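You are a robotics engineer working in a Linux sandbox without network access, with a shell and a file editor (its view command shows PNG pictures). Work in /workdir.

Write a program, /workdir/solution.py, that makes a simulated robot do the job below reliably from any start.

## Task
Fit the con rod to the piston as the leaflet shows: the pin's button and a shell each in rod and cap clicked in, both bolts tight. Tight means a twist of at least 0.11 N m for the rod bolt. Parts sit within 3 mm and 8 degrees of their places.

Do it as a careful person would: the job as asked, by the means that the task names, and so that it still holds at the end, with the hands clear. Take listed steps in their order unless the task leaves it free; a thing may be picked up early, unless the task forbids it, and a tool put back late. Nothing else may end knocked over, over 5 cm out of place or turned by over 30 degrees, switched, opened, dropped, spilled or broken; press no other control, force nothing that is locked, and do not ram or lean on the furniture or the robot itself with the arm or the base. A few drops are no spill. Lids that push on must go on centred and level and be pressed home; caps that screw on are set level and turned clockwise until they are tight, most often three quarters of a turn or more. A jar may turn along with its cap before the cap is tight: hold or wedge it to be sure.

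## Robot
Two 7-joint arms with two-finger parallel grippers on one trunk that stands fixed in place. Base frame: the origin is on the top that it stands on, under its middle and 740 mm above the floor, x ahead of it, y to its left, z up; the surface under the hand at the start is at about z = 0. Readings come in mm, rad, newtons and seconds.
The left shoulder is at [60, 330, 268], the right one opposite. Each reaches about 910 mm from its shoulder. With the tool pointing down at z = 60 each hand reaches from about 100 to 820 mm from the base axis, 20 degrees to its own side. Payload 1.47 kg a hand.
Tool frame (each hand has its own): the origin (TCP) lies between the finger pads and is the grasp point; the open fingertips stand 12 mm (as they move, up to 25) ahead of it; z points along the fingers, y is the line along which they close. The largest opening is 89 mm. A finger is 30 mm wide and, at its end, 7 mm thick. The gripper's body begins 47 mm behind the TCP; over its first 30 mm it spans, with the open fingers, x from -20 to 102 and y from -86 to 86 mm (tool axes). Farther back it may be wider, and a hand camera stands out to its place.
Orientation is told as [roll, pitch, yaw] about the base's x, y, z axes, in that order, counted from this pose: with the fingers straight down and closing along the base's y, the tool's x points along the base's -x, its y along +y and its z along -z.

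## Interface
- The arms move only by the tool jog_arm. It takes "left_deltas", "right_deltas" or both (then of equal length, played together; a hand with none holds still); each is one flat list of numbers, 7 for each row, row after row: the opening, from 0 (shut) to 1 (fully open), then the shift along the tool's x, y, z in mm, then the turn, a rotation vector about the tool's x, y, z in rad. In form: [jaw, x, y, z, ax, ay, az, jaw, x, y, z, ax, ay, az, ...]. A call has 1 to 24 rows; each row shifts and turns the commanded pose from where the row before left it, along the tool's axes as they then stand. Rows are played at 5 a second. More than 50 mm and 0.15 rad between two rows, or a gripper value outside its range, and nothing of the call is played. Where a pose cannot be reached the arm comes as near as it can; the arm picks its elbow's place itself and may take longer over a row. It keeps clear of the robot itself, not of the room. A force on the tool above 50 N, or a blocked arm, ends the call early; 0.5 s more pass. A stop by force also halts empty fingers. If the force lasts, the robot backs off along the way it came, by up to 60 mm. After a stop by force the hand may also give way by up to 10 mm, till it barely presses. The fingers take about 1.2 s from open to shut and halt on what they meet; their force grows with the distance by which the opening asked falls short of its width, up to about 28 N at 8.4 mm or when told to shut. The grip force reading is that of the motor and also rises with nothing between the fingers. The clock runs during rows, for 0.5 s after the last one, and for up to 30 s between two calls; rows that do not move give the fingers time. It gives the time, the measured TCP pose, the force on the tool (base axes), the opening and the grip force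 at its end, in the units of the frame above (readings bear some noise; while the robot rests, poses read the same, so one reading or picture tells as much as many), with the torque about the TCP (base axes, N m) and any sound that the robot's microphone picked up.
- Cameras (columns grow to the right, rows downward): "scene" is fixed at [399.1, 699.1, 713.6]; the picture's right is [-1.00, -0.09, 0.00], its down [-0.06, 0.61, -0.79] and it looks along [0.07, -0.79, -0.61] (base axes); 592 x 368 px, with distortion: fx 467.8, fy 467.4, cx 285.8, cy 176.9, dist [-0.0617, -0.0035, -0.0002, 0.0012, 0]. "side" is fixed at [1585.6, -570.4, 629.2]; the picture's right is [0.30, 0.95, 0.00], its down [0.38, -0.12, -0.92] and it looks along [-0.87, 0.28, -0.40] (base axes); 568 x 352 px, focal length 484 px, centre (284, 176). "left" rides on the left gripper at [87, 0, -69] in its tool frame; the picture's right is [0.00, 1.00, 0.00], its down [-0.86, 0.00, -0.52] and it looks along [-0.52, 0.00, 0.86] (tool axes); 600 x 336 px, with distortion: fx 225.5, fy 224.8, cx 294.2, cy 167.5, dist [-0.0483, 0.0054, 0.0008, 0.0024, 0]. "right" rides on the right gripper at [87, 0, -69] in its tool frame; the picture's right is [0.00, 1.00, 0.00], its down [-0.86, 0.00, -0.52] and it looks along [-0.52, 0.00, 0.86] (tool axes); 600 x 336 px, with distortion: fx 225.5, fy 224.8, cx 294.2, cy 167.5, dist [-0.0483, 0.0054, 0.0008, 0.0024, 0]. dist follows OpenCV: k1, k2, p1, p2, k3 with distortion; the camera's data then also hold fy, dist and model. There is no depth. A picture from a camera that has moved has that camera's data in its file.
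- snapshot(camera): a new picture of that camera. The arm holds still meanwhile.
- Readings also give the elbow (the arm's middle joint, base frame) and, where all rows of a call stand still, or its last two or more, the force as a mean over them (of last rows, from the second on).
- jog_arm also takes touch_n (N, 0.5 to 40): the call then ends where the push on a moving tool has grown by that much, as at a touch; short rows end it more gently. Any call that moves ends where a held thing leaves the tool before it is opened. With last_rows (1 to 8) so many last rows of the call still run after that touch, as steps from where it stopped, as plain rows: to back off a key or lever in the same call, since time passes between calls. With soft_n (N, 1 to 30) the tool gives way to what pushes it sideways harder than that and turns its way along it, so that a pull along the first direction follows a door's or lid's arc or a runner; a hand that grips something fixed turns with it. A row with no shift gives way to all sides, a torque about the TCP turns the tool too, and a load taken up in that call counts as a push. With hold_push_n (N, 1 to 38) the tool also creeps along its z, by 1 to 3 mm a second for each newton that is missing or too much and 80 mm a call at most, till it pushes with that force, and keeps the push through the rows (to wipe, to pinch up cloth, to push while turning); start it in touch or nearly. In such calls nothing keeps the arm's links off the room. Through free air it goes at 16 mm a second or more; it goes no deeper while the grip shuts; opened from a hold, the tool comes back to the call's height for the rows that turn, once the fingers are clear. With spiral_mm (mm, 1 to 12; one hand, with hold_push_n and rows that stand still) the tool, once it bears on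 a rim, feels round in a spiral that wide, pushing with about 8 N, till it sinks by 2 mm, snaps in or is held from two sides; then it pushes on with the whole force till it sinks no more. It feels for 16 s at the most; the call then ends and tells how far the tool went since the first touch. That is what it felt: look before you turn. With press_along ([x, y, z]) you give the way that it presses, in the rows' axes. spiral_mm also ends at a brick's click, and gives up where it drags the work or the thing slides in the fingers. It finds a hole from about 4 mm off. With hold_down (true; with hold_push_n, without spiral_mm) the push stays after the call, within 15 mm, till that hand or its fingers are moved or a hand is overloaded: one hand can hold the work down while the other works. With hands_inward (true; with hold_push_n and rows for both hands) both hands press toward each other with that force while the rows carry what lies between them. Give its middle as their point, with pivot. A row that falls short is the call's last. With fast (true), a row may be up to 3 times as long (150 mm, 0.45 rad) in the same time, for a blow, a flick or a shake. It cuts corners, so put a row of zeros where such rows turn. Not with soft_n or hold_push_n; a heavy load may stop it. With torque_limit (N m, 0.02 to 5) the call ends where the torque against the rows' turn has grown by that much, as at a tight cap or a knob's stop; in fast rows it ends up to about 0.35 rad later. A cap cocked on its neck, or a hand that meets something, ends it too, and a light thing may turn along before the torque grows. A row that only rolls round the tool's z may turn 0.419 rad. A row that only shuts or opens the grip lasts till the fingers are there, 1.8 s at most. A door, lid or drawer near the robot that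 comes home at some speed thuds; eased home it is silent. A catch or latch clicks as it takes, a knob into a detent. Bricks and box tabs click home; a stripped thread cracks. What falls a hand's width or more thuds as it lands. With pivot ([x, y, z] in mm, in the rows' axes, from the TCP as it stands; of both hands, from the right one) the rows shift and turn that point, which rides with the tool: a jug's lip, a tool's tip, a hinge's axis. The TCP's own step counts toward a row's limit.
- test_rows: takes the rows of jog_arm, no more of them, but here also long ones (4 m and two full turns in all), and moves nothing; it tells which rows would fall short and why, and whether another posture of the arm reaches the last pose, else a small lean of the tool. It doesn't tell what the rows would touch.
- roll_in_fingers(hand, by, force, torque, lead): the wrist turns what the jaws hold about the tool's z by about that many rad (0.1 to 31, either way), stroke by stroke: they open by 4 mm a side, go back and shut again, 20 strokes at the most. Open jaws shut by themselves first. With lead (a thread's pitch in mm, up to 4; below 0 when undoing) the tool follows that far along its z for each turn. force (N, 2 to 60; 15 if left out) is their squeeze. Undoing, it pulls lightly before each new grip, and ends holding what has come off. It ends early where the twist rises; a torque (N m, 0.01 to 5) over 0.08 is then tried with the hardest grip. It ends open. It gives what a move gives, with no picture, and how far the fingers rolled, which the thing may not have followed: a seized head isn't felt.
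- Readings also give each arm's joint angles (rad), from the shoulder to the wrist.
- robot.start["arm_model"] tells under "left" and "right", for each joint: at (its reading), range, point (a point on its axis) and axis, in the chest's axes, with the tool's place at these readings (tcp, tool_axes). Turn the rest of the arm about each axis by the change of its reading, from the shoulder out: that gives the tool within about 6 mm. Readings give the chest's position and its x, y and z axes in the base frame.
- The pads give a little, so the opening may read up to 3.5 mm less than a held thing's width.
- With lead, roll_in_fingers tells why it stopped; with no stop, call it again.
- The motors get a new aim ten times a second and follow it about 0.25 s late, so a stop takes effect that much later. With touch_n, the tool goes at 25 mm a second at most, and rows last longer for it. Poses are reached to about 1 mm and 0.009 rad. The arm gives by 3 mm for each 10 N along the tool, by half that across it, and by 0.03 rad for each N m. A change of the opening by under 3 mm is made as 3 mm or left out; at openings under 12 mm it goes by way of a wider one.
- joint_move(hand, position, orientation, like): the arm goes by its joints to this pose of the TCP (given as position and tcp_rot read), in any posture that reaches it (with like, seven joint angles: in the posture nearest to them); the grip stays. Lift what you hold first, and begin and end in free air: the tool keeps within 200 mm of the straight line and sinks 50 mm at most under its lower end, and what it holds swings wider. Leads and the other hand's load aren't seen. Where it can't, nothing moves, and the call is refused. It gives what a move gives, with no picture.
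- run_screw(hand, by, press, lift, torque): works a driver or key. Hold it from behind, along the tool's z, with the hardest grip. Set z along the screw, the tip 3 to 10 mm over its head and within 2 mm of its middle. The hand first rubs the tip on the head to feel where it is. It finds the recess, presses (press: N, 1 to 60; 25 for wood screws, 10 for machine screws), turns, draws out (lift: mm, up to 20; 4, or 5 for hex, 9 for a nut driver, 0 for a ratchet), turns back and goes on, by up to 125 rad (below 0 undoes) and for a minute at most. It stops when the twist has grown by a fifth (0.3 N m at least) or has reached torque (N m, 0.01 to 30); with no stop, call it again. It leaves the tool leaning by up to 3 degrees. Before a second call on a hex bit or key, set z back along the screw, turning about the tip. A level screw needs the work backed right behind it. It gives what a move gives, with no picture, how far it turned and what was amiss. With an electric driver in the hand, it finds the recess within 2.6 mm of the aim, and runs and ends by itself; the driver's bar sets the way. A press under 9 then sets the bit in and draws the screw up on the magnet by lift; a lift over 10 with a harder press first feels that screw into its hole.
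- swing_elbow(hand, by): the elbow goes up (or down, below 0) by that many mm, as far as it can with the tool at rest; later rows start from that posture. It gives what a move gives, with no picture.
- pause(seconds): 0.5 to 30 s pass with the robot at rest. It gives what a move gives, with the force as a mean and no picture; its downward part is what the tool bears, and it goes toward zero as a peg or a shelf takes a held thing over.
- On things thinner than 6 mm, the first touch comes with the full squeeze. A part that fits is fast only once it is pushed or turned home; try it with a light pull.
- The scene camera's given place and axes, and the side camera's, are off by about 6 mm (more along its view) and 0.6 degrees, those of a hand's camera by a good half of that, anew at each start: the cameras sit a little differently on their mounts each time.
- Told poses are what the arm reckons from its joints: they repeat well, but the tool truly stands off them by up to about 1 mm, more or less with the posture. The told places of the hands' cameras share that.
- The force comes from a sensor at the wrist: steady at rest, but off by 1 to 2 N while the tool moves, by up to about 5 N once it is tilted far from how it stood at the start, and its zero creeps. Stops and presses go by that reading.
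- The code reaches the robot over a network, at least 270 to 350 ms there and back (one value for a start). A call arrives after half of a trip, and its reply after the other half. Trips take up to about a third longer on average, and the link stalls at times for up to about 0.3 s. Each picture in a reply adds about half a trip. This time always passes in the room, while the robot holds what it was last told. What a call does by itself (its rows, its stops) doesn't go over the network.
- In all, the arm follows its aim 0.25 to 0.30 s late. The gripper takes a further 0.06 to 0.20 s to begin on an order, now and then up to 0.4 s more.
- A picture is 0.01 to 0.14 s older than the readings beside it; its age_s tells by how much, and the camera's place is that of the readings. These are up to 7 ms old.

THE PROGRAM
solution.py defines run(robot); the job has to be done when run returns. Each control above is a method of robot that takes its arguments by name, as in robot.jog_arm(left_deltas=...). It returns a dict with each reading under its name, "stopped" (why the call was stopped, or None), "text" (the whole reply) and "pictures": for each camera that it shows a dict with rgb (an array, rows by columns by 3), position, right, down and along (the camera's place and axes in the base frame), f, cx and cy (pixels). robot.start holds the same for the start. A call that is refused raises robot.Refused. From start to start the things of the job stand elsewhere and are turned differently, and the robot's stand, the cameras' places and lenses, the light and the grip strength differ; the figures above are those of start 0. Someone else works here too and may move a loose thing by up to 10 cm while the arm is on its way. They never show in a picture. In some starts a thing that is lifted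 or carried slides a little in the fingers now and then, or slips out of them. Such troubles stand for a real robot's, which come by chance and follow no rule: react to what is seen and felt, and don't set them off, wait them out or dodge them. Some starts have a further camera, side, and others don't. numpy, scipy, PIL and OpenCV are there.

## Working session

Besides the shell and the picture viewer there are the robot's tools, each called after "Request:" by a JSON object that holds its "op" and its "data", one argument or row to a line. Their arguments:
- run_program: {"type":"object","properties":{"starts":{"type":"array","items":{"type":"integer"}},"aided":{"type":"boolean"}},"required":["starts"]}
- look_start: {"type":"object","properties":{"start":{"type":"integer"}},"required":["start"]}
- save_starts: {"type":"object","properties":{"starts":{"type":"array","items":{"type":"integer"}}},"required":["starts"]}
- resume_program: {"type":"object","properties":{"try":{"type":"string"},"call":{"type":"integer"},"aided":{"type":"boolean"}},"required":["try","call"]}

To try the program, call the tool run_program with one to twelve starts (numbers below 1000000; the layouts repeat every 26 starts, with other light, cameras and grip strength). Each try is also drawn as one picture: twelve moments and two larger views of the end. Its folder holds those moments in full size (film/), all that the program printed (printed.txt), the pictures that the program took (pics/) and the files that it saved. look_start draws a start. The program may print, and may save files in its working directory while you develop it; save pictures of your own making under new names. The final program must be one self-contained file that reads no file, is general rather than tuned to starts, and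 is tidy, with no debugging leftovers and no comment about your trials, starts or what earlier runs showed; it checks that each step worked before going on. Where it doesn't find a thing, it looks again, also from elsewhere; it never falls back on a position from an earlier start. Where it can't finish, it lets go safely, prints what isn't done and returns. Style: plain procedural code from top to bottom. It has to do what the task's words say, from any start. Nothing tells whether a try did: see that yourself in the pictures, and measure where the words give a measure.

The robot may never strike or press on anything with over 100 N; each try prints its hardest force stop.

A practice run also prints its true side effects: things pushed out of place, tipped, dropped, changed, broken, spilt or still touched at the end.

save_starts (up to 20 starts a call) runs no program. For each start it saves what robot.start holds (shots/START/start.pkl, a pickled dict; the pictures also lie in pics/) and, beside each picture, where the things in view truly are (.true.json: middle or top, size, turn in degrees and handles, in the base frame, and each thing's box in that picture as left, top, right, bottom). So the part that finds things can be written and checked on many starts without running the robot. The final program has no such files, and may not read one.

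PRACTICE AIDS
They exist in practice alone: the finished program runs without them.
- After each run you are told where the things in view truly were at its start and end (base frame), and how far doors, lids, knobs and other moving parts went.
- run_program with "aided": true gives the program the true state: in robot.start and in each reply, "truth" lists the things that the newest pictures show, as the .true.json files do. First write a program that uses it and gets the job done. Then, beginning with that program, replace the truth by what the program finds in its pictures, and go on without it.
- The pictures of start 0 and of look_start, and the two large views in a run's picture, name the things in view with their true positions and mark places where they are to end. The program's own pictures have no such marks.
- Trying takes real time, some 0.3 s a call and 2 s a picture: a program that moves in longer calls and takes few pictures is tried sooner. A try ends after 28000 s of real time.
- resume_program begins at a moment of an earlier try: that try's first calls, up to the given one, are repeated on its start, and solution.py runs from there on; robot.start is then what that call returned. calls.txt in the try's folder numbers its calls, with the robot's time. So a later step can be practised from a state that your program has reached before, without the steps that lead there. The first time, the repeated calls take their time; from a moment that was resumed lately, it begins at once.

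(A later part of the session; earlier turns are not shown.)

```bash
cd /workdir; cat src/58_grasp.py src/60_handle.py
```

```text
# ----------------------------------------------------------------------------------------------
# Choosing a hand and a hold
# ----------------------------------------------------------------------------------------------
def holds(point, closing, lead, depth, width, tilts, fits=True, cost=0.0, margin=8.0):
    """Ways to hold a part: dicts with its pose in the tool frame, and whether it can be fitted from there.

    The fingers close along `closing` on `width`, and come at `point` along `lead`, tilted about the closing
    axis. Their foremost edge or corner ends `depth` beyond that point. All this is in the part's frame.
    The tilts come in the order of preference."""
    found = []
    for rank, tilt in enumerate(tilts):
        for side in SIDES:
            R = axes(rot(closing * rad(tilt)) @ lead, side * closing)
            way = lead @ R
            share = np.clip(way[0] / 0.35, -1, 1)
            corner = np.array([13 * share, 0, tip(width) - 2])
            ahead = 2 + 13 * abs(way[0]) * (1 - abs(share))
            tool = frame(np.asarray(point) + lead * (depth - ahead) - R @ corner, R)
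            found.append({"part": inv(tool), "pad": corner - 5 * EZ, "width": width, "open": min(width + 2 * margin, FULL_GAP),
                          "fits": fits, "cost": cost + 0.25 * rank})
    return found


def fingertips(point, tilts=(0,), closing=EX):
    """Ways to set shut fingers on a point of a part."""
    return holds(point, closing, -EZ, 0, 0, tilts, margin=0)


def spins(count):
    return [turn(EZ, a) for a in np.arange(count) * 2 * np.pi / count]


def rolled(found, angles):
    """The same holds further round a ring."""
    return [{**hold, "part": hold["part"] @ turn(EY, rad(angle)), "cost": hold["cost"] + abs(angle) / 20} for angle in angles for hold in found]


SHELL_HOLDS = (rolled(holds((0, 0, -25.1), EY, -EZ, -2.5, 22, (0,)), (0, 18, -18))
               + holds((0, 0, 0), EX, -EZ, 12, 50, (0, 20), False, 0.3) + holds((0, -12, 0), EX, -EZ, 20, 50, (45,), False, 0.5)
               + holds((0, -5, 0), EX, EZ, -1.5, 50, (-60,), False, 0.5))
CAP_HOLDS = (rolled(holds((0, 0, 32.5), EY, -EZ, 12, 24, (0,)), (0, 15, -15)) + holds((32, 0, 0), EY, EZ, 16, 24, (0,), False)
             + holds((27, 0, 0), EY, EZ, 20, 24, (25, -25, 45, -45), False, 0.3) + holds((BOLT_SPAN + 2, 0, 17), EZ, EY, 9, 34, (0, 30, -30), False, 1))
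HOLDS = {"rod": holds((0, 0, -78), EX, EY, 9.5, 26.5, (-30, -42, -18, -7), margin=5) + holds((0, 0, -55), EX, EY, 9.5, 29, (10, 28), False),
         "pin": holds((0, 4, 31.3), EX, -EZ, 15, 23.8, (65, 78, 50, 90)),
         "button": holds((0, 0, 20), EX, -EZ, 6.8, 23.8, (45, 58, 32, 75, 90)) + holds((0, 0, 0), EX, EZ, 8, 11, (0, 25), False)
         + holds((0, 0, 20), EX, -EZ, 8, 23.8, (0,), False),
         "dowel": holds((0, 0, 8), EX, -EZ, 6.5, 12, (0,)) + holds((0, -4, 8), EX, -EZ, 8.3, 12, (22,), cost=0.7)
         + holds((0, 0, 14), EX, -EY, 4.5, 12, (0,), cost=1) + holds((0, 0, 0), EX, -EY, 4.5, 12, (0, 40), False)
         + holds((0, 0, 0), EZ, -EY, 4.5, 16, (0, 40), False),
         "copper shell": SHELL_HOLDS, "bright shell": SHELL_HOLDS, "cap": CAP_HOLDS, "lined cap": CAP_HOLDS,
         "bolt": holds((0, 0, 7), EX, -EY, 6, 16, (35, 22, 48, 10)) + holds((0, 0, 0), EX, -EY, 6, 16, (-15, -35), False)}
SPINS = {kind: spins(12 if kind in ("pin", "button", "dowel", "bolt") else 2) for kind in HOLDS}
SAME = {kind: SPINS[kind] + [UPSIDE_DOWN @ G for G in SPINS[kind] if kind in ("pin", "dowel")] for kind in HOLDS}

ASSEMBLY = ("piston", "rod", "lined cap", "loose cap 0")  # what the fingers may touch at a seat

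# The way of each part into its seat, in the seat's frame: from where it is aimed to where it is let go.
SHELL_WAY = [shift(z=38), shift(z=2.7)]
WAYS = {"rod": [shift(0, -90, 45), shift(z=45), shift()], "pin": [shift(z=72), shift(z=21)], "button": [shift(z=20), shift(z=0.5)],
        "dowel": [shift(z=20), shift()], "copper shell": SHELL_WAY, "bright shell": SHELL_WAY, "lined cap": [shift(z=24), shift()],
        "bolt": [shift(z=58), shift(z=21)]}


def cover_balls(kind, X):
    """Balls that cover a part at the pose X."""
    cells, member = np.unique(np.round((POINTS[kind] - MIDDLE[kind]) / 18), axis=0, return_inverse=True)
    groups = [apply(X, POINTS[kind][member.ravel() == i]) for i in range(len(cells))]
    return np.array([[*group.mean(axis=0), norm(group - group.mean(axis=0), axis=1).max()] for group in groups])


def passage(poses, gaps, skip):
    """A cost for leading the gripper through the poses with these openings; infinite if it does not fit.

    The fingers may touch the obstacles that are named in skip."""
    stations = np.array(dense(poses, 12, 0.1))
    balls = np.concatenate([gripper_balls(gap) for gap in gaps])
    fingers = balls[:, 3] < 5
    near, low = tool_room(stations, balls[fingers], skip)
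    if near.min() < 0.5 or low.min() < 0.8:
        return np.inf
    wide = min(np.min(tool_room(stations, balls[~fingers])), allowed_room(stations, balls).min() + 1.5)
    return 1.5 * max(1 - near.min() / 6, 0) ** 2 + 2.5 * max(1 - wide / 18, 0) ** 2 if wide > 1.5 else np.inf


def cheapest(options, hands=HANDS, toward=None):
    """The best of options (dicts with poses and a cost) with the hand for it and its postures, or None.

    The more often a step has failed, the more chance has a say, so that it is not tried the same way again."""
    best = None
    options = [{**option, "cost": option["cost"] + RANDOM.uniform(0, 0.6 * max(S["failures"] - 1, 0))} for option in options]
    for option in sorted(options, key=lambda o: o["cost"]):
        if option["cost"] + 0.3 >= (best["cost"] if best else np.inf):
            break
        for hand in hands:
            cost, q = course(hand, option["poses"], toward=toward)
            if len(q) and (not best or option["cost"] + cost[0] < best["cost"]):
                best = {**option, "cost": option["cost"] + cost[0], "postures": q, "hand": hand}
    return best


def pick_options(part, hold):
    """Ways to take a part from the bench with a hold: the poses for a first look, for a second one and for the grasp."""
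    found = []
    for G in SAME[part["kind"]]:
        grasp = part["T"] @ G @ inv(hold["part"])
        too_low = max(1.5 - tool_room([grasp], gripper_balls(hold["width"])[:20])[1][0], 0)
        if grasp[2, 2] > -0.45 or abs(grasp[2, 1]) > 0.55 or too_low > min(hold["width"] / 4, 6):
            continue
        grasp = moved(grasp, too_low * EZ)
        for back, opening, extra in ((EZ, hold["open"], 0), (-grasp[:3, 2], hold["open"], 0.3), (EZ, hold["width"] + 7, 1)):
            poses = [moved(grasp, 50 * back + 60 * EZ), moved(grasp, 50 * back), grasp]
            cost = passage(poses, (opening, hold["width"]), [part["name"]])
            if cost < np.inf:
                found.append({"poses": poses, "hold": hold, "open": opening, "T": part["T"] @ G, "cost": cost + extra + 3 * abs(grasp[2, 1])})
            if cost < 0.5:
                break
    return found


def place_options(seat, turns, way, hold, touched=()):
    """Ways to lead what a hold has along its way into a seat: a pose further out, the poses of that way, and the retreat."""
    found, skip = [], [*ASSEMBLY, *touched]
    for G in turns:
        poses = [seat @ G @ station @ inv(hold["part"]) for station in way]
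        if poses[0][2, 2] > 0.1:
            continue
        leave = poses[-1] @ shift(z=-55)
        cost = passage([poses[-1], leave], [hold["open"]], skip)
        for first in (moved(poses[0], 55 * EZ), poses[0] @ shift(z=-55)) if cost < np.inf else ():
            more = passage([first, *poses], [hold["width"]], skip)
            if more < np.inf:
                found.append({"poses": [first, *poses, leave], "hold": hold, "turn": G, "cost": max(cost, more)})
            if more < 0.5:
                break
    return found


def swaps(kind, giving):
    """The holds that the other hand can take while one has a part: (cost, number of the hold, its pose in the first tool's frame)."""
    own = np.concatenate([gripper_balls(gap) for gap in (giving["width"], giving["width"] + 8)])
    found = []
    for number, hold in enumerate(HOLDS[kind] if kind in ("pin", "button", "lined cap") else []):
        balls = np.concatenate([gripper_balls(gap) for gap in (hold["width"], hold["open"])])
        poses = np.array([giving["part"] @ G @ inv(hold["part"]) for G in SAME[kind]])
        poses = poses[poses[:, 2, 2] < 0.3]
        if len(poses):
            centres = poses[:, None, :3, 3] + balls[:, :3] @ np.swapaxes(poses[:, :3, :3], 1, 2)
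            room = np.min([apart(centres - back * poses[:, None, :3, 2], balls[:, 3], own) for back in (0, 12)], axis=0)
            found += [(4 + 2 * max(1 - r / 8, 0) ** 2 + 0.5 * (1 + T[2, 2]), number, T) for r, T in zip(room, poses) if r > 1.0]
    return found


def prospects(kind, seat):
    """For each hand and hold, what it would cost to get a part from there into its seat, with two handovers at most,
    and the posture for that if it needs none."""
    found = {}
    for number, hold in enumerate(HOLDS[kind]):
        options = place_options(seat, SPINS[kind], WAYS[kind], hold) if hold["fits"] else []
        for hand in HANDS:
            best = cheapest(options, [hand])
            found[hand, number] = (best["cost"] + hold["cost"], best["postures"][0]) if best else (np.inf, None)
    offers = [swaps(kind, hold) for hold in HOLDS[kind]]
    for _ in range(2):
        found = {(hand, number): min([found[hand, number]] + [(HOLDS[kind][number]["cost"] + cost + found[OTHER[hand], other][0], None)
                                                              for cost, other, _ in offers[number]], key=lambda entry: entry[0])
                 for hand, number in found}
    return found


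def plan_pick(part, onward):
    """The best way to take a part, given the prospects from there on."""
    best, options = None, {}
    for (hand, number), (later, toward) in sorted(onward.items(), key=lambda entry: entry[1][0]):
        if later + 0.5 >= (best["cost"] if best else np.inf):
            break
        if number not in options:
            options[number] = pick_options(part, HOLDS[part["kind"]][number])
        option = cheapest(options[number], [hand], toward)
        if option and (not best or option["cost"] + later < best["cost"]):
            best = {**option, "cost": option["cost"] + later, "later": later}
    return best


# ----------------------------------------------------------------------------------------------
# Taking, passing on and putting down
# ----------------------------------------------------------------------------------------------
def known(kind):
    """The loose part of this kind that was seen best, or None."""
    return max((part for part in S["loose"] if part["kind"] == kind), key=lambda part: part["score"], default=None)


def find(kind):
    """A loose part of this kind; if none is known, it is looked for where it was last, and then all over the bench."""
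    grid = [apply(S["F"], (u, v, 0)) for v in (-130, 40, 210) for u in (-110, 110, -330, 330, -520, 500)]
    last = S["last seen"].get(kind)
    if last is not None:
        grid = [last * [1, 1, 0] + 70 * heading(angle) for angle in (0, np.pi)] + sorted(grid, key=lambda spot: norm(spot - last))
    for spot in grid:
        if known(kind):
            break
        review(tour([spot], 300), spot, 260)
    if not known(kind):
        raise Hopeless(f"the {kind} is nowhere to be seen")
    S["last seen"][kind] = centre(known(kind))
    return known(kind)


def set_held(hand, kind, hold, X):
    S["held"][hand] = {**hold, "kind": kind, "meant": hold.get("meant", hold["part"]), "part": X, "balls": cover_balls(kind, X)}


def let_go(hand, opening):
    set_gap(hand, opening)
    S["held"].pop(hand, None)


def lie_in_fingers(views, held):
    """The pose of a held part in these views, which have the same tool pose, and whether it has slid."""
    tool, model = views[0]["tool"], SHAPES[held["kind"]]
    T, pad = tool @ held["part"], apply(tool, held["pad"])
    R = axes(pad - views[0]["camera"][:3, 3], tool[:3, 1])
    same, quality = fit(views, model, T, freedoms(pad, R, (0.4, 0.3, 0.15), (0.5, 0.8, 0.5)), search=False)
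    if quality > 0.55:
        return same, False
    depth = 1.0 if held["kind"] in ("rod", "cap", "lined cap", "copper shell", "bright shell") else 0.25
    other, better = max((fit(views, model, T, freedoms(pad, R, (slide, 0.3, slide * depth), (0.7, 2, 0.7))) for slide in (1.5, 4, 4)), key=lambda found: found[1])
    return (other, True) if better > max(quality + 0.08, 0.25) else (same, False)


def examine(hand):
    """Takes a picture and finds in it how the part lies in the fingers; gives the view, with the part as part of the gripper.

    A slide is believed only if it still shows together with a second picture, which has another background."""
    view, held, here = look(hand), S["held"][hand], commanded(hand)
    T, slid = lie_in_fingers([view], held)
    if slid:
        glide(hand, here @ shift(z=-25))
        T, slid = lie_in_fingers([view, {**look(hand), "camera": view["camera"], "gripper": view["gripper"]}], held)
        glide(hand, here)
    set_held(hand, held["kind"], held, inv(view["tool"]) @ T)
    view["gripper"] = view["gripper"] + placed(T, PRISMS[held["kind"]])
    return view


def nearest_pick(hand, part, option, stage):
    """The same pick for a part that was seen anew, from the pose at which the hand stands."""
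    options = sorted(pick_options(part, option["hold"]), key=lambda o: norm(o["poses"][stage] - option["poses"][stage]) + 10 * o["cost"]
                     + 200 * gap_between(o["poses"][2], option["poses"][2])[1]) if part else []
    if not options or np.any(np.greater(gap_between(options[0]["poses"][stage], pose(hand)), (25, 0.35))):
        raise Trouble("the part is not where it was")
    if not len(course(hand, [pose(hand)] + options[0]["poses"][1:], joints(hand))[0]):
        raise Trouble("the part is out of this posture's reach")
    return options[0]


def update(part):
    set_loose([part if other["name"] == part["name"] else other for other in S["loose"]])
    return next(other for other in S["loose"] if other["T"] is part["T"])


def take(part, option):
    """Looks at a part twice on the way down, grips it and lifts it."""
    kind, hand, hold = part["kind"], take_up(option), option["hold"]
    set_gap(hand, option["open"])
    views = [look(hand)]
    review(views, centre(part), 130)
    part = min((p for p in S["loose"] if p["kind"] == kind), key=lambda p: norm(centre(p) - centre(part)), default=None)
    part = part and update(identify(views, part) or part)
    option = nearest_pick(hand, part, option, 0)
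    glide(hand, option["poses"][1])
    views.append(read_bench(look(hand)))
    still = judge(views[1:], part)
    if still and (still["score"] < 0.12 or norm(centre(still) - centre(part)) > 5):
        review(views[1:], centre(part), 130)
        glide(hand, option["poses"][0])
        raise Trouble(f"the {kind} is not where it was")
    part = update(identify(views, part) or part)
    option = nearest_pick(hand, part, option, 1)
    above, near, grasp = option["poses"]
    if abs(reading(hand, "finger_gap") - option["open"]) > 3:
        set_gap(hand, option["open"])
    glide(hand, near)
    line(hand, blend(near, grasp, 0.7), grasp, step=4, touch_n=5)
    if gap_between(pose(hand), grasp)[0] > 3 or abs(set_gap(hand, 0) - hold["width"] + 1) > 5:
        set_gap(hand, option["open"])
        line(hand, near, above)
        set_loose([p for p in S["loose"] if p["name"] != part["name"]])
        lose(kind, centre(part))
        raise Trouble(f"the fingers did not get hold of the {kind}")
    X = inv(pose(hand)) @ option["T"]
    set_held(hand, kind, hold, moved(X, (hold["part"][1, 3] - X[1, 3]) * EY))
    set_loose([p for p in S["loose"] if p["name"] != part["name"]])
    glide(hand, moved(grasp, 12 * EZ), near, blend(near, above, 0.3), step=12)
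    examine(hand)


def near_edge(spot):
    """How far a spot lies within the strip along the bench's front edge, from which a part may roll off."""
    return max(BENCH_LOW[1] + 170 - apply(inv(S["F"]), spot)[1], 0)


def lying(kind, rest, spot, angle=0.0):
    T = turn(EZ, angle) @ RESTS[kind][rest][0]
    return {"kind": kind, "rest": rest, "name": "", "score": 0.3, "T": moved(T, (spot - apply(T, MIDDLE[kind])) * [1, 1, 0])}


def detours(kind, onward):
    """For each way to lay a part on the bench, how often it must then be turned over until a hold leads on to its seat,
    and the prospects of each hand and hold by way of the bench."""
    takes = {rest: {number for number, hold in enumerate(HOLDS[kind]) if pick_options(lying(kind, rest, apply(S["F"], (0, -3000, 0))), hold)}
             for rest, (T, _, _) in enumerate(RESTS[kind]) if apply(T, POINTS[kind])[:, 2].min() < 3}
    leading, turns = {number for (_, number), (cost, _) in onward.items() if cost < np.inf}, {}
    for count in range(3):
        turns = {**{rest: count for rest in takes if takes[rest] & leading}, **turns}
        leading = leading.union(*[takes[rest] for rest in turns])
    return turns, {(hand, number): (HOLDS[kind][number]["cost"] + 5 * min((turns[rest] for rest in turns if number in takes[rest]), default=np.inf), None)
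                   for hand, number in onward}


def put_down(hand, onward=None):
    """Lays what a hand holds on a free spot of the bench, from which it can be taken toward its seat if that is asked."""
    held, kind = S["held"][hand], S["held"][hand]["kind"]
    spots = [apply(S["F"], (u, v, 0)) for u in np.arange(-420, 421, 70) for v in np.arange(-170, 250, 70)]
    spots = [spot for spot in spots if distances(np.array([spot + 10 * EZ, spot + 90 * EZ]), obstacles()).min() > SIZE[kind] + 55]
    spots.sort(key=lambda spot: norm(spot - (360, 0, 0)) + 0.5 * norm(spot - S["F"][:3, 3]) + 2 * near_edge(spot))
    turns, by_bench = detours(kind, onward or {(hand, number): (0, None) for number in range(len(HOLDS[kind]))})
    best = None
    for rest in sorted(turns, key=lambda rest: (turns[rest], RESTS[kind][rest][2])):
        for count, spot in enumerate(spots[:8]):
            for angle in rad(np.arange(0, 360, 60)):
                part = lying(kind, rest, spot, angle)
                option = cheapest(pick_options(part, held), [hand])
                again = option and (plan_pick(part, by_bench if turns[rest] else onward) if onward else {"cost": 0.0})
                if again and (not best or option["cost"] + again["cost"] < best[0]):
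                    best = option["cost"] + again["cost"], option, part
            if best and best[0] < 2 + 1.5 * count + 5 * turns[rest]:
                break
        if best:
            break
    else:
        raise Hopeless(f"there is no way to put the {kind} down")
    _, option, part = best
    go(hand, option["postures"]) if OTHER[hand] in S["held"] else take_up(option)
    examine(hand)
    above, near, grasp = (T @ held["part"] @ inv(S["held"][hand]["part"]) for T in option["poses"])
    line(hand, near, moved(grasp, -4 * EZ), step=4, touch_n=4)
    let_go(hand, option["open"])
    glide(hand, moved(pose(hand), near[:3, 3] - grasp[:3, 3]), above)
    set_loose(S["loose"] + [part])


def drag_clear(part):
    """Draws a part that no hand can take toward free bench, with shut fingertips set on top of it."""
    kind, others = part["kind"], obstacles([part["name"]])
    points = apply(part["T"], POINTS[kind][:300])
    top = min(points[points[:, 2] > points[:, 2].max() - 2], key=lambda point: norm(point - centre(part)))
    options = []
    for way in (70 * heading(angle) for angle in rad(np.arange(0, 360, 30))):
        room = distances(points + np.linspace(0, 1, 8)[:, None, None] * way, others).min(axis=1)
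        cost = max(4 - room[-1] / 25, 0) + norm(top + way - (380, 0, 0)) / 100 + near_edge(top + way) / 30
        for tips in fingertips((0, 0, 0), (0, 25, 45)) if room.min() > min(room[0], 0) - 1 else ():
            for on in (frame(top) @ G @ inv(tips["part"]) for G in spins(8)):
                poses = [moved(on, 100 * EZ), moved(on, 12 * EZ), on, moved(on, way), moved(on, way + 80 * EZ)]
                options.append({"poses": poses, "cost": cost + tips["cost"]})
    options = [{**o, "cost": o["cost"] + passage(o["poses"], [0], [part["name"]])} for o in sorted(options, key=lambda o: o["cost"])[:200]]
    option = cheapest(options)
    set_loose([p for p in S["loose"] if option or p["name"] != part["name"]])
    if option:
        set_gap(option["hand"], 0)
        hand, (_, near, on, there, away) = take_up(option), option["poses"]
        seen = judge([read_bench(look(hand))], part)
        if not seen or seen["score"] > 0.12:
            glide(hand, near)
            line(hand, moved(on, -8 * EZ), step=2, touch_n=3)
            play(hand, rows_between(hand, on, there, 3), hold_push_n=4, press_along=(-EZ @ on[:3, :3]).tolist())
            S["aim"][hand] = pose(hand)
            glide(hand, moved(pose(hand), away[:3, 3] - there[:3, 3]))
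        set_loose([p for p in S["loose"] if p["name"] != part["name"]])
    lose(kind, centre(part))


def hand_over(giver, hold, relative):
    """Passes a part in mid-air to the other hand, which takes it at this pose in the giver's tool frame."""
    taker, held = OTHER[giver], S["held"][giver]
    inward = {hand: unit((0.25, -np.sign(SHOULDER[hand][1]), -0.5)) for hand in HANDS}
    attitudes = Rotation.random(1500, RANDOM).as_matrix()
    attitudes = attitudes[np.argsort(-attitudes[:, :, 2] @ inward[giver] - attitudes @ relative[:3, 2] @ inward[taker])[:40]]
    spots = sorted(((x, y, z) for x in (270, 360, 480) for y in (-130, 0, 130) for z in (170, 260, 380)),
                   key=lambda spot: spot[2] + abs(spot[1]) + 3 * max(200 - norm(spot[:2] - S["F"][:2, 3]), 0) + 3 * near_edge(spot))
    best = None
    for count, (R, spot) in enumerate((R, spot) for spot in spots for R in attitudes):
        if best and best[0] < 1 + count / 40:
            break
        giving, taking = [frame(spot, R), frame(spot, R) @ shift(z=-70)], [frame(spot, R) @ relative @ shift(z=z) for z in (-75, 0)]
        cost = passage(giving, [held["open"]], ()) + passage(taking, [hold["open"]], ())
        first, mine = course(giver, giving) if cost < np.inf else ([], [])
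        second, theirs = course(taker, taking, other=arm_cover(giver, mine[0])[:len(ARM_BALLS)]) if len(mine) else ([], [])
        if len(theirs) and (not best or cost + first[0] + second[0] < best[0]):
            best = cost + first[0] + second[0], mine, theirs
    if not best:
        raise Trouble("the hands found no place to meet")
    take_up({"hand": giver, "postures": best[1]})
    examine(giver)
    set_gap(taker, hold["open"])
    go(taker, best[2])
    kind, G = held["kind"], inv(held["part"]) @ relative @ hold["part"]
    T = pose(giver) @ S["held"][giver]["part"]
    for back in (75, 35):
        glide(taker, T @ G @ inv(hold["part"]) @ shift(z=-back))
        seen, quality = fit([look(taker)], SHAPES[kind], T, freedoms(apply(T, MIDDLE[kind]), np.eye(3), (1.2, 1.2, 1.2), (1, 1, 1)))
        T = seen if quality > 0.25 else T
    grasp = T @ G @ inv(hold["part"])
    glide(taker, grasp @ shift(z=-25))
    line(taker, grasp, step=4, touch_n=5)
    if gap_between(pose(taker), grasp)[0] > 3 or abs(set_gap(taker, 0) - hold["width"] + 1) > 5:
        set_gap(taker, hold["open"])
        line(taker, grasp @ shift(z=-90))
        raise Trouble(f"the {taker} hand did not get hold of the {kind}")
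    set_held(taker, kind, hold, inv(pose(taker)) @ T @ G)
    let_go(giver, held["width"] + 8)
    glide(giver, commanded(giver) @ shift(z=-70), step=12)
    park(giver)
    examine(taker)


def fetch(kind, seat):
    """Gets a part into a hand that can lead it into its seat, and gives the way to do that."""
    onward = prospects(kind, seat)
    for _ in range(6):
        hand = next(iter(S["held"]), None)
        if not hand:
            part = find(kind)
            option = plan_pick(part, onward)
            if not option or option["cost"] - option["later"] > 4.5:
                aside = plan_pick(part, detours(kind, onward)[1])
                option = aside if aside and (not option or aside["cost"] + 4.5 < option["cost"] - option["later"]) else option
            if not option:
                drag_clear(part)
                raise Trouble(f"the {kind} lay where no hand could take it")
            take(part, option)
            continue
        held = S["held"][hand]
        slide = held["part"] @ inv(held["meant"])
        good = held["fits"] and norm(apply(slide, held["pad"]) - held["pad"]) < 6 and norm(rotvec(slide[:3, :3])) < 0.35
        direct = cheapest(place_options(seat, SPINS[kind], WAYS[kind], held), [hand]) if good else None
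        cost, number, relative = min(((c + onward[OTHER[hand], n][0], n, T) for c, n, T in swaps(kind, held)), key=lambda o: o[0], default=(np.inf,) * 3)
        if direct and direct["cost"] < cost + 1:
            return direct
        if cost < np.inf:
            hand_over(hand, HOLDS[kind][number], relative)
        else:
            put_down(hand, onward)
    raise Trouble(f"the {kind} did not come into a good hold")
```

```bash
cd /workdir; cat src/65_fit_in.py src/70_job.py
```

```text
# ----------------------------------------------------------------------------------------------
# Putting parts into their seats
# ----------------------------------------------------------------------------------------------
# How far each thing in the fixture may have shifted and turned since it was last seen, along and about its own axes.
PLAY = {"fixture": ((0, 0, 0), (0, 0, 0)), "piston": ((0.3, 0.3, 0), (0, 0, 1.0)), "rod": ((0.5, 0.7, 0.5), (0.4, 0.4, 1.0)),
        "pin": ((0.3, 0.3, 1.0), (0, 0, 0)), "lined cap": ((0.5, 0.5, 0.5), (0.5, 0.5, 1.0))}
# For each part: the push at which its way in ends (N), how far beyond that end it is told to go, and how far short it may stop (mm).
STROKES = {"rod": (6, 5, 9), "pin": (6, 0, 4), "button": (5, 3, 5.5), "dowel": (4, 3, 2.5), "copper shell": (4, 3, 2.5),
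           "bright shell": (4, 3, 2.5), "lined cap": (7, 5, 2.5), "bolt": (5, 0, 8)}
BOSS_PLAY = rad(7.7)
LEADING = {**{kind: (0, 0, 0) for kind in STROKES}, "pin": (0, 0, -31.3), "dowel": (0, 0, -8), "bolt": (0, 0, -47.7)}


def fitted(name):
    return S["fitted"][name][1]


def set_fitted(name, kind, T):
    S["fitted"][name] = kind, T
    if kind in ("rod", "lined cap", "bolt"):
        S["obstacles"][name] = boxes(kind, T)


def fitted_prisms(but=None):
    return [p for name, (kind, T) in S["fitted"].items() if name not in ("leaflet", but) for p in placed(T, PRISMS[kind])]


def refresh(view):
    """Fits the things in the fixture to a view, and gives the shift by which this arm in this posture sees them all."""
    names = [name for name in PLAY if name in S["fitted"]]
    blocks = [freedoms(view["tool"][:3, 3], np.eye(3), (0.8, 0.8, 0.8), (0.15, 0.15, 0.15))]
    blocks += [freedoms(fitted(name)[:3, 3], fitted(name)[:3, :3], *PLAY[name]) for name in names]

    def only(*numbers):
        return np.concatenate([ways * (number in numbers) for number, ways in enumerate(blocks)])

    sights = [(view, SHAPES[name], fitted(name), only(0, number), view["gripper"] + fitted_prisms(name)) for number, name in enumerate(names, 1)]
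    amount, quality = max((align(sights, search) for search in (False, True)), key=lambda found: found[1])
    if quality < 0.15:
        return np.eye(4)
    for number, name in enumerate(names, 1):
        set_fitted(name, name, displaced(fitted(name), amount @ only(number)))
    return displaced(view["tool"], amount @ only(0)) @ inv(view["tool"])


def in_fixture(name, offset):
    """A seat on a thing in the fixture: a function that gives its pose, as a view shows it if one is passed."""
    return lambda view=None: (refresh(view) if view else np.eye(4)) @ fitted(name) @ offset


def in_cap(view=None):
    """The seat of the shell in the cap, which lies on the bench."""
    cap = find("cap")
    if view:
        seen = judge([read_bench(view)], cap)
        if seen and seen["score"] < 0.12:
            review([view], centre(cap), 130)
            raise Trouble("the cap is not where it was")
        set_loose([seen if seen and part is cap else part for part in S["loose"]])
    return known("cap")["T"] @ UPSIDE_DOWN


def feel(hand, way, push, radius):
    """Presses along a way and feels round in a spiral until what the hand holds sinks in."""
    play(hand, [np.r_[S["jaw"][hand], np.zeros(6)]] * 2, hold_push_n=push, spiral_mm=radius, press_along=(way @ pose(hand)[:3, :3]).tolist())
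    S["aim"][hand] = pose(hand)


def snapped():
    return any("snap" in sound or "click" in sound for sound in S["heard"])


def lead_in(hand, kind, seat, spin):
    """Aims what a hand holds at its seat and leads it in; tells whether it went in, or else draws it back."""
    way, (push, beyond, slack) = WAYS[kind], STROKES[kind]
    there = seat()

    def tool_at(station):
        return there @ spin @ station @ inv(S["held"][hand]["part"])

    def short():
        return (inv(there) @ pose(hand) @ S["held"][hand]["part"])[2, 3] - way[-1][2, 3]

    for attempt in range(3):
        for _ in range(3):
            glide(hand, tool_at(way[0]), step=12, touch_n=12)
            there = seat(examine(hand))
            if np.all(np.less(gap_between(pose(hand), tool_at(way[0])), (3, 0.06))):
                break
        glide(hand, tool_at(way[0]))
        if len(way) > 2 and line(hand, tool_at(way[1]), step=8, touch_n=6):
            continue
        settle(hand, tool_at(way[-2]), apply(S["held"][hand]["part"], LEADING[kind]))
        play(hand, rows_between(hand, tool_at(way[-2]), tool_at(shift(z=-beyond) @ way[-1]), 3), touch_n=push)
        if short() > slack and kind != "rod":
            feel(hand, -there[:3, 2], push + 2, 2.5 + attempt)
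        for firm in (12, 17) if kind == "button" and short() <= slack else ():
            if not snapped():
                line(hand, moved(pose(hand), -(firm + 6) * there[:3, 2]), step=2, touch_n=firm)
        if short() <= slack:
            return True
        glide(hand, moved(commanded(hand), (way[-2][2, 3] - way[-1][2, 3] - short() + 6) * there[:3, 2]), step=6)
    glide(hand, tool_at(way[0]), step=12)
    return False


def insert(name, kind, seat):
    """Fetches a part, leads it into its seat, lets go and notes where it was left.

    A part that will not go in is put down, to be taken anew. One that slips out at its seat may have fallen into it."""
    option = fetch(kind, seat())
    hand, S["heard"] = option["hand"], []
    try:
        went_in = lead_in(take_up(option), kind, seat, option["turn"])
    except Trouble:
        if hand in S["held"] or norm(apply(inv(seat()), S["last seen"][kind])[:2]) > 10 + SIZE[kind] / 8:
            raise
        went_in = True
    if not went_in:
        glide(hand, option["poses"][0], step=12)
        put_down(hand, prospects(kind, seat()))
        raise Trouble(f"the {kind} did not go into its seat")
    left_at = inv(seat()) @ pose(hand) @ S["held"][hand]["part"] if hand in S["held"] else WAYS[kind][-1]
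    let_go(hand, option["hold"]["open"])
    set_fitted(name, kind, seat() @ shift(z=left_at[2, 3]))
    S["to fit"].remove(kind)
    glide(hand, pose(hand) @ shift(z=-55), step=12)


def missing(name):
    """Notes that a part is not in its seat after all, and gives the trouble to raise."""
    kind, T = S["fitted"].pop(name)
    S["obstacles"].pop(name, None)
    S["to fit"].append(kind)
    lose(kind, T[:3, 3])
    return Trouble(f"the {kind} is not in its seat")


def press(name, kind, seat, tips, push):
    """Inserts a part if it is not there yet, and presses shut fingertips on it along its seat's axis; tells how far short of its place it then is."""
    if name not in S["fitted"]:
        insert(name, kind, seat)
    way = [shift(z=max((inv(seat()) @ fitted(name))[2, 3], 0) + 9), shift()]
    option = cheapest([{**o, "cost": o["cost"] + hold["cost"]} for hold in tips for o in place_options(seat(), SPINS[kind], way, hold, S["fitted"])])
    if not option:
        raise Hopeless(f"no hand gets to the {kind} to press it")
    set_gap(option["hand"], 0)
    hand, first = take_up(option), option["poses"][0]
    there = seat(look(hand))
    aim, end = (there @ option["turn"] @ station @ inv(option["hold"]["part"]) for station in way)
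    glide(hand, aim, step=12, touch_n=12)
    settle(hand, aim)
    near, deep = (moved(end, height * there[:3, 2]) for height in (6, -push - 3))
    if not play(hand, rows_between(hand, aim, near, 2.5), touch_n=push):
        play(hand, rows_between(hand, near, deep, max(1.2, (push + 10) / 23)), touch_n=push)
    short = (pose(hand)[:3, 3] - end[:3, 3]) @ there[:3, 2]
    set_fitted(name, kind, seat() @ shift(z=max(short, 0)))
    glide(hand, aim, first, step=10)
    if short < -4:
        raise missing(name)
    return short


def push_home(name, kind, seat, tips, pushes):
    """Presses a part, more firmly each time, until it stands home."""
    if all(press(name, kind, seat, tips, push) > 2.8 for push in pushes):
        raise Hopeless(f"the {kind} does not go home")
    set_fitted(name, kind, seat())


def click_home(kind, seat, tips, push):
    """Presses a part, more firmly each time, until it has been heard to snap in and stands home."""
    for extra in (0, 3, 6):
        short = press(kind, kind, seat, tips, push + extra)
        if snapped() and short < 3:
            break
    if short > (3 if snapped() else 1.2):
        raise Hopeless(f"the {kind} did not click in")
    set_fitted(kind, kind, seat())


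def piston_turn():
    """How far the piston stands turned in the fixture."""
    return rotvec((inv(S["F"]) @ fitted("piston"))[:3, :3])[2]


def turn_by_rod(angle):
    """Lifts the rod off its rests by its big end, turns it about the upright and sets it down again; the piston goes along.

    Without the pin, the small end drives the piston between its bosses, with some play that has to be made up for."""
    seat, hold = in_fixture("rod", np.eye(4)), holds((0, 0, -25.4), EY, -EZ, 11, 24, (0,), margin=5)[0]
    half_turns = round(angle / np.pi)
    options = []
    for whole in (np.pi, -np.pi) if half_turns else (0.0,):
        over = angle - np.pi * half_turns
        angles = [*np.linspace(0, whole, 4), whole + over + (0 if "pin" in S["fitted"] else np.sign(whole or over) * BOSS_PLAY), whole]
        way = [shift(z=60), shift(), *[shift(z=17) @ turn(EZ, a) for a in angles], turn(EZ, whole), shift(z=60) @ turn(EZ, whole)]
        for G in SPINS["rod"]:
            poses = [seat() @ G @ station @ inv(hold["part"]) for station in way]
            options.append({"poses": poses, "cost": passage(poses, [hold["width"]], ASSEMBLY)})
    option = cheapest(options)
    if not option:
        raise Hopeless("no hand gets to the rod to turn it")
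    set_gap(option["hand"], hold["open"])
    hand, planned = take_up(option), seat()
    above, grasp, *turning, down, away = seat(look(hand)) @ inv(planned) @ np.array(option["poses"])
    glide(hand, above, blend(above, grasp, 0.7))
    settle(hand, blend(above, grasp, 0.7))
    if line(hand, grasp, step=4, touch_n=5) or abs(set_gap(hand, 0) - hold["width"] + 1) > 4:
        set_gap(hand, hold["open"])
        line(hand, above)
        raise Trouble("the fingers did not get hold of the rod")
    glide(hand, turning[0], step=4)
    stopped = line(hand, *turning[1:], torque_limit=1.0)
    if stopped or reading(hand, "finger_gap") < hold["width"] - 7:
        line(hand, turning[0]) if gap_between(pose(hand), turning[0])[1] < 0.3 else None
        raise Hopeless(f"the rod could not be turned ({stopped})")
    settle(hand, turning[-1])
    line(hand, moved(down, -4 * EZ), step=2, touch_n=14)
    if pose(hand)[2, 3] > down[2, 3] + 2.5:
        feel(hand, -EZ, 8, 3)
    set_gap(hand, hold["open"])
    for name in ("piston", "rod", "pin", "button"):
        if name in S["fitted"]:
            set_fitted(name, name, S["F"] @ turn(EZ, np.pi * half_turns if name == "rod" else angle) @ inv(S["F"]) @ fitted(name))
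    glide(hand, moved(pose(hand), 60 * EZ), step=12)


def tighten(name, seat):
    """Turns a bolt down by its head, and tells whether the twist rose to what is asked."""
    hold = holds((0, 0, 13.8), EX, -EZ, 11, 15, (0,), margin=6)[0]
    option = cheapest(place_options(seat(), SPINS["bolt"], [shift(z=45), shift()], hold, [name]))
    if not option:
        raise Hopeless(f"no hand gets to the {name}")
    set_gap(option["hand"], hold["open"])
    hand = take_up(option)
    glide(hand, option["poses"][1])
    there = seat(look(hand))
    proud = (inv(seat()) @ fitted(name))[2, 3]
    grasp = there @ option["turn"] @ inv(hold["part"])
    glide(hand, moved(grasp, (proud + 22) * EZ))
    settle(hand, moved(grasp, (proud + 22) * EZ))
    for _ in range(5):
        line(hand, moved(grasp, proud * EZ), step=3, touch_n=5)
        reply = call("roll_in_fingers", hand=hand, by=20, force=15, torque=0.16, lead=1.25)
        S["aim"][hand], S["jaw"][hand] = pose(hand), reading(hand, "finger_gap") / FULL_GAP
        tight = "rose to the torque" in (reply["stopped"] or "")
        set_gap(hand, hold["open"])
        if tight:
            break
        proud = max(proud - 3.2, 0)
    glide(hand, moved(pose(hand), 50 * EZ), step=12)
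    return tight


# ----------------------------------------------------------------------------------------------
# The job
# ----------------------------------------------------------------------------------------------
def begin(robot):
    """Takes in the start, sets each hand's camera right on its own fingers, and gives the views so far."""
    S.update({"robot": robot, "reply": robot.start, "obstacles": dict(ROBOT), "unknown height": 270.0, "fitted": {},
              "loose": [], "dropped": set(), "last seen": {}, "held": {}, "heard": [], "failures": 0, "jaw": {hand: 1.0 for hand in HANDS},
              "to fit": ["rod", "pin", "button", "dowel", "dowel", "copper shell", "bright shell", "cap", "bolt", "bolt"]})
    pictures = robot.start["pictures"]
    S["aim"] = {hand: pose(hand) for hand in HANDS}
    S["told mount"] = {hand: inv(pose(hand)) @ told_camera(pictures[hand]) for hand in HANDS}
    S["mount"] = dict(S["told mount"])
    views = [hand_view(name, picture) if name in HANDS else read_picture(picture, told_camera(picture)) for name, picture in pictures.items()]
    for hand in HANDS:
        own = [view for view in views if view.get("hand") == hand]
        glide(hand, moved(pose(hand), max(345 - pose(hand)[2, 3], 0) * EZ), step=40)
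        for gap in (45, 14):
            set_gap(hand, gap)
            own.append(look(hand))
        calibrate_on_fingers(own)
        views += own[1:]
    return views


def survey(views):
    """Finds the fixture, the piston, the leaflet and the loose parts."""
    F = rough_fixture(views)[0]
    for height in (430, 480, 530):
        set_fixture(F)
        choose_parking()
        views = views + tour([apply(F, (u, v, 0)) for u in (-330, 0, 330) for v in (-100, 200)], height)
        hand_views = [view for view in views if "hand" in view]
        seen, quality = calibrate_on_fixture(hand_views, rough_fixture(views)[0])
        agrees, F = gap_between(seen, F)[0] < 60 and quality > 0.3, seen
        if agrees:
            break
    else:
        raise Trouble("the fixture was not found")
    set_fixture(F)
    piston = fit(hand_views, SHAPES["piston"], F, freedoms(F[:3, 3], np.eye(3), (0.5, 0.5, 0), (0, 0, 2)), placed(F, PRISMS["fixture"]))[0]
    S["fitted"] = {"fixture": ("fixture", F), "piston": ("piston", piston)}
    hand_views = [view for view in hand_views if not 30 < view["gap"] < 60]
    leaflet, score = find_leaflet(hand_views)
    if score > 1:
        S["fitted"]["leaflet"] = ("leaflet", leaflet)
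        S["obstacles"]["leaflet"] = [block(leaflet, (-215, -100 + 0.72 * z, z), (215, 100, z + 30)) for z in range(0, 270, 30)]
    S["unknown height"] = 0.0
    review(hand_views)
    return views


def fit_rod():
    push_home("rod", "rod", in_fixture("fixture", shift(z=SPLIT_HEIGHT)), fingertips((0, 0, -20.2), closing=EY), (4, 10))


def fit_pin():
    seat = in_fixture("piston", shift(z=BORE_HEIGHT) @ ALONG_Y)
    push_home("pin", "pin", seat, fingertips((0, 7.5, 31.3), (45, 60, 32, 75, 88)), (8, 12, 16))


def fit_button():
    seat = in_fixture("piston", shift(0, -21.3, BORE_HEIGHT) @ ALONG_Y)
    click_home("button", seat, fingertips((0, 0, 20), (45, 60, 32, 75, 88)), 9)


def fit_dowel(side):
    push_home(f"dowel {side}", "dowel", in_fixture("rod", shift(side * BOLT_SPAN, 0, 2)), fingertips((0, 0, 8)), (4, 10))


def fit_shell(kind, seat):
    click_home(kind, seat, rolled(fingertips((0, 0, -16.6), closing=EY), (0, 12, -12)), 30)


def fit_copper_shell():
    fit_shell("copper shell", in_fixture("rod", np.eye(4)))


def fit_bright_shell():
    fit_shell("bright shell", in_cap)
    del S["fitted"]["bright shell"]
    S["to fit"][S["to fit"].index("cap")] = "lined cap"
    set_loose([{**part, "kind": "lined cap"} if part["kind"] == "cap" else part for part in S["loose"]])


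def fit_cap():
    push_home("lined cap", "lined cap", in_fixture("rod", np.eye(4)), fingertips((0, 0, 32.5)), (8, 16))


def bolt_seat(side):
    return in_fixture("lined cap", shift(side * BOLT_SPAN, 0, CAP_HEIGHT))


def set_bolt(side):
    """Puts a bolt into its hole if it is not there, and feels how far it stands out."""
    return press(f"bolt {side}", "bolt", bolt_seat(side), fingertips((0, 0, 13.8)), 4)


def tighten_bolt(side):
    if f"bolt {side}" not in S["fitted"]:
        set_bolt(side)
    tight = tighten(f"bolt {side}", bolt_seat(side))
    if set_bolt(side) > 2 or not tight:
        raise Trouble("the bolt is not tight yet")


STEPS = [("the rod in the piston", fit_rod), ("the pin", fit_pin), ("the pin's button", fit_button),
         ("the first dowel", fit_dowel, -1), ("the second dowel", fit_dowel, 1), ("the shell in the rod", fit_copper_shell),
         ("the shell in the cap", fit_bright_shell), ("the cap on the rod", fit_cap), ("the first bolt", set_bolt, -1),
         ("the second bolt", set_bolt, 1), ("tightening the first bolt", tighten_bolt, -1), ("tightening the second bolt", tighten_bolt, 1)]


def do_step(name, step, *given):
    for failures in range(12):
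        S["failures"] = failures
        try:
            return step(*given)
        except Trouble as trouble:
            print(f"{name}: {trouble}; trying again")
    raise Hopeless("it failed too often")


def clear_hands():
    """Puts down what is still held and takes the hands away from the work."""
    for hand in sorted(HANDS, key=lambda hand: hand not in S["held"]):
        for _ in range(3):
            try:
                if hand in S["held"]:
                    put_down(hand)
                park(hand)
                break
            except (Trouble, Hopeless) as trouble:
                print(f"clearing the {hand} hand: {trouble}")


def run(robot):
    done = 0
    try:
        survey(begin(robot))
        for step in STEPS:
            do_step(*step)
            done += 1
        print("The rod is fitted to the piston.")
    except (Trouble, Hopeless) as trouble:
        print(f"Stopped: {trouble}. Not done:", ", ".join(step[0] for step in STEPS[done:]))
    if "parking" in S:
        clear_hands()
```

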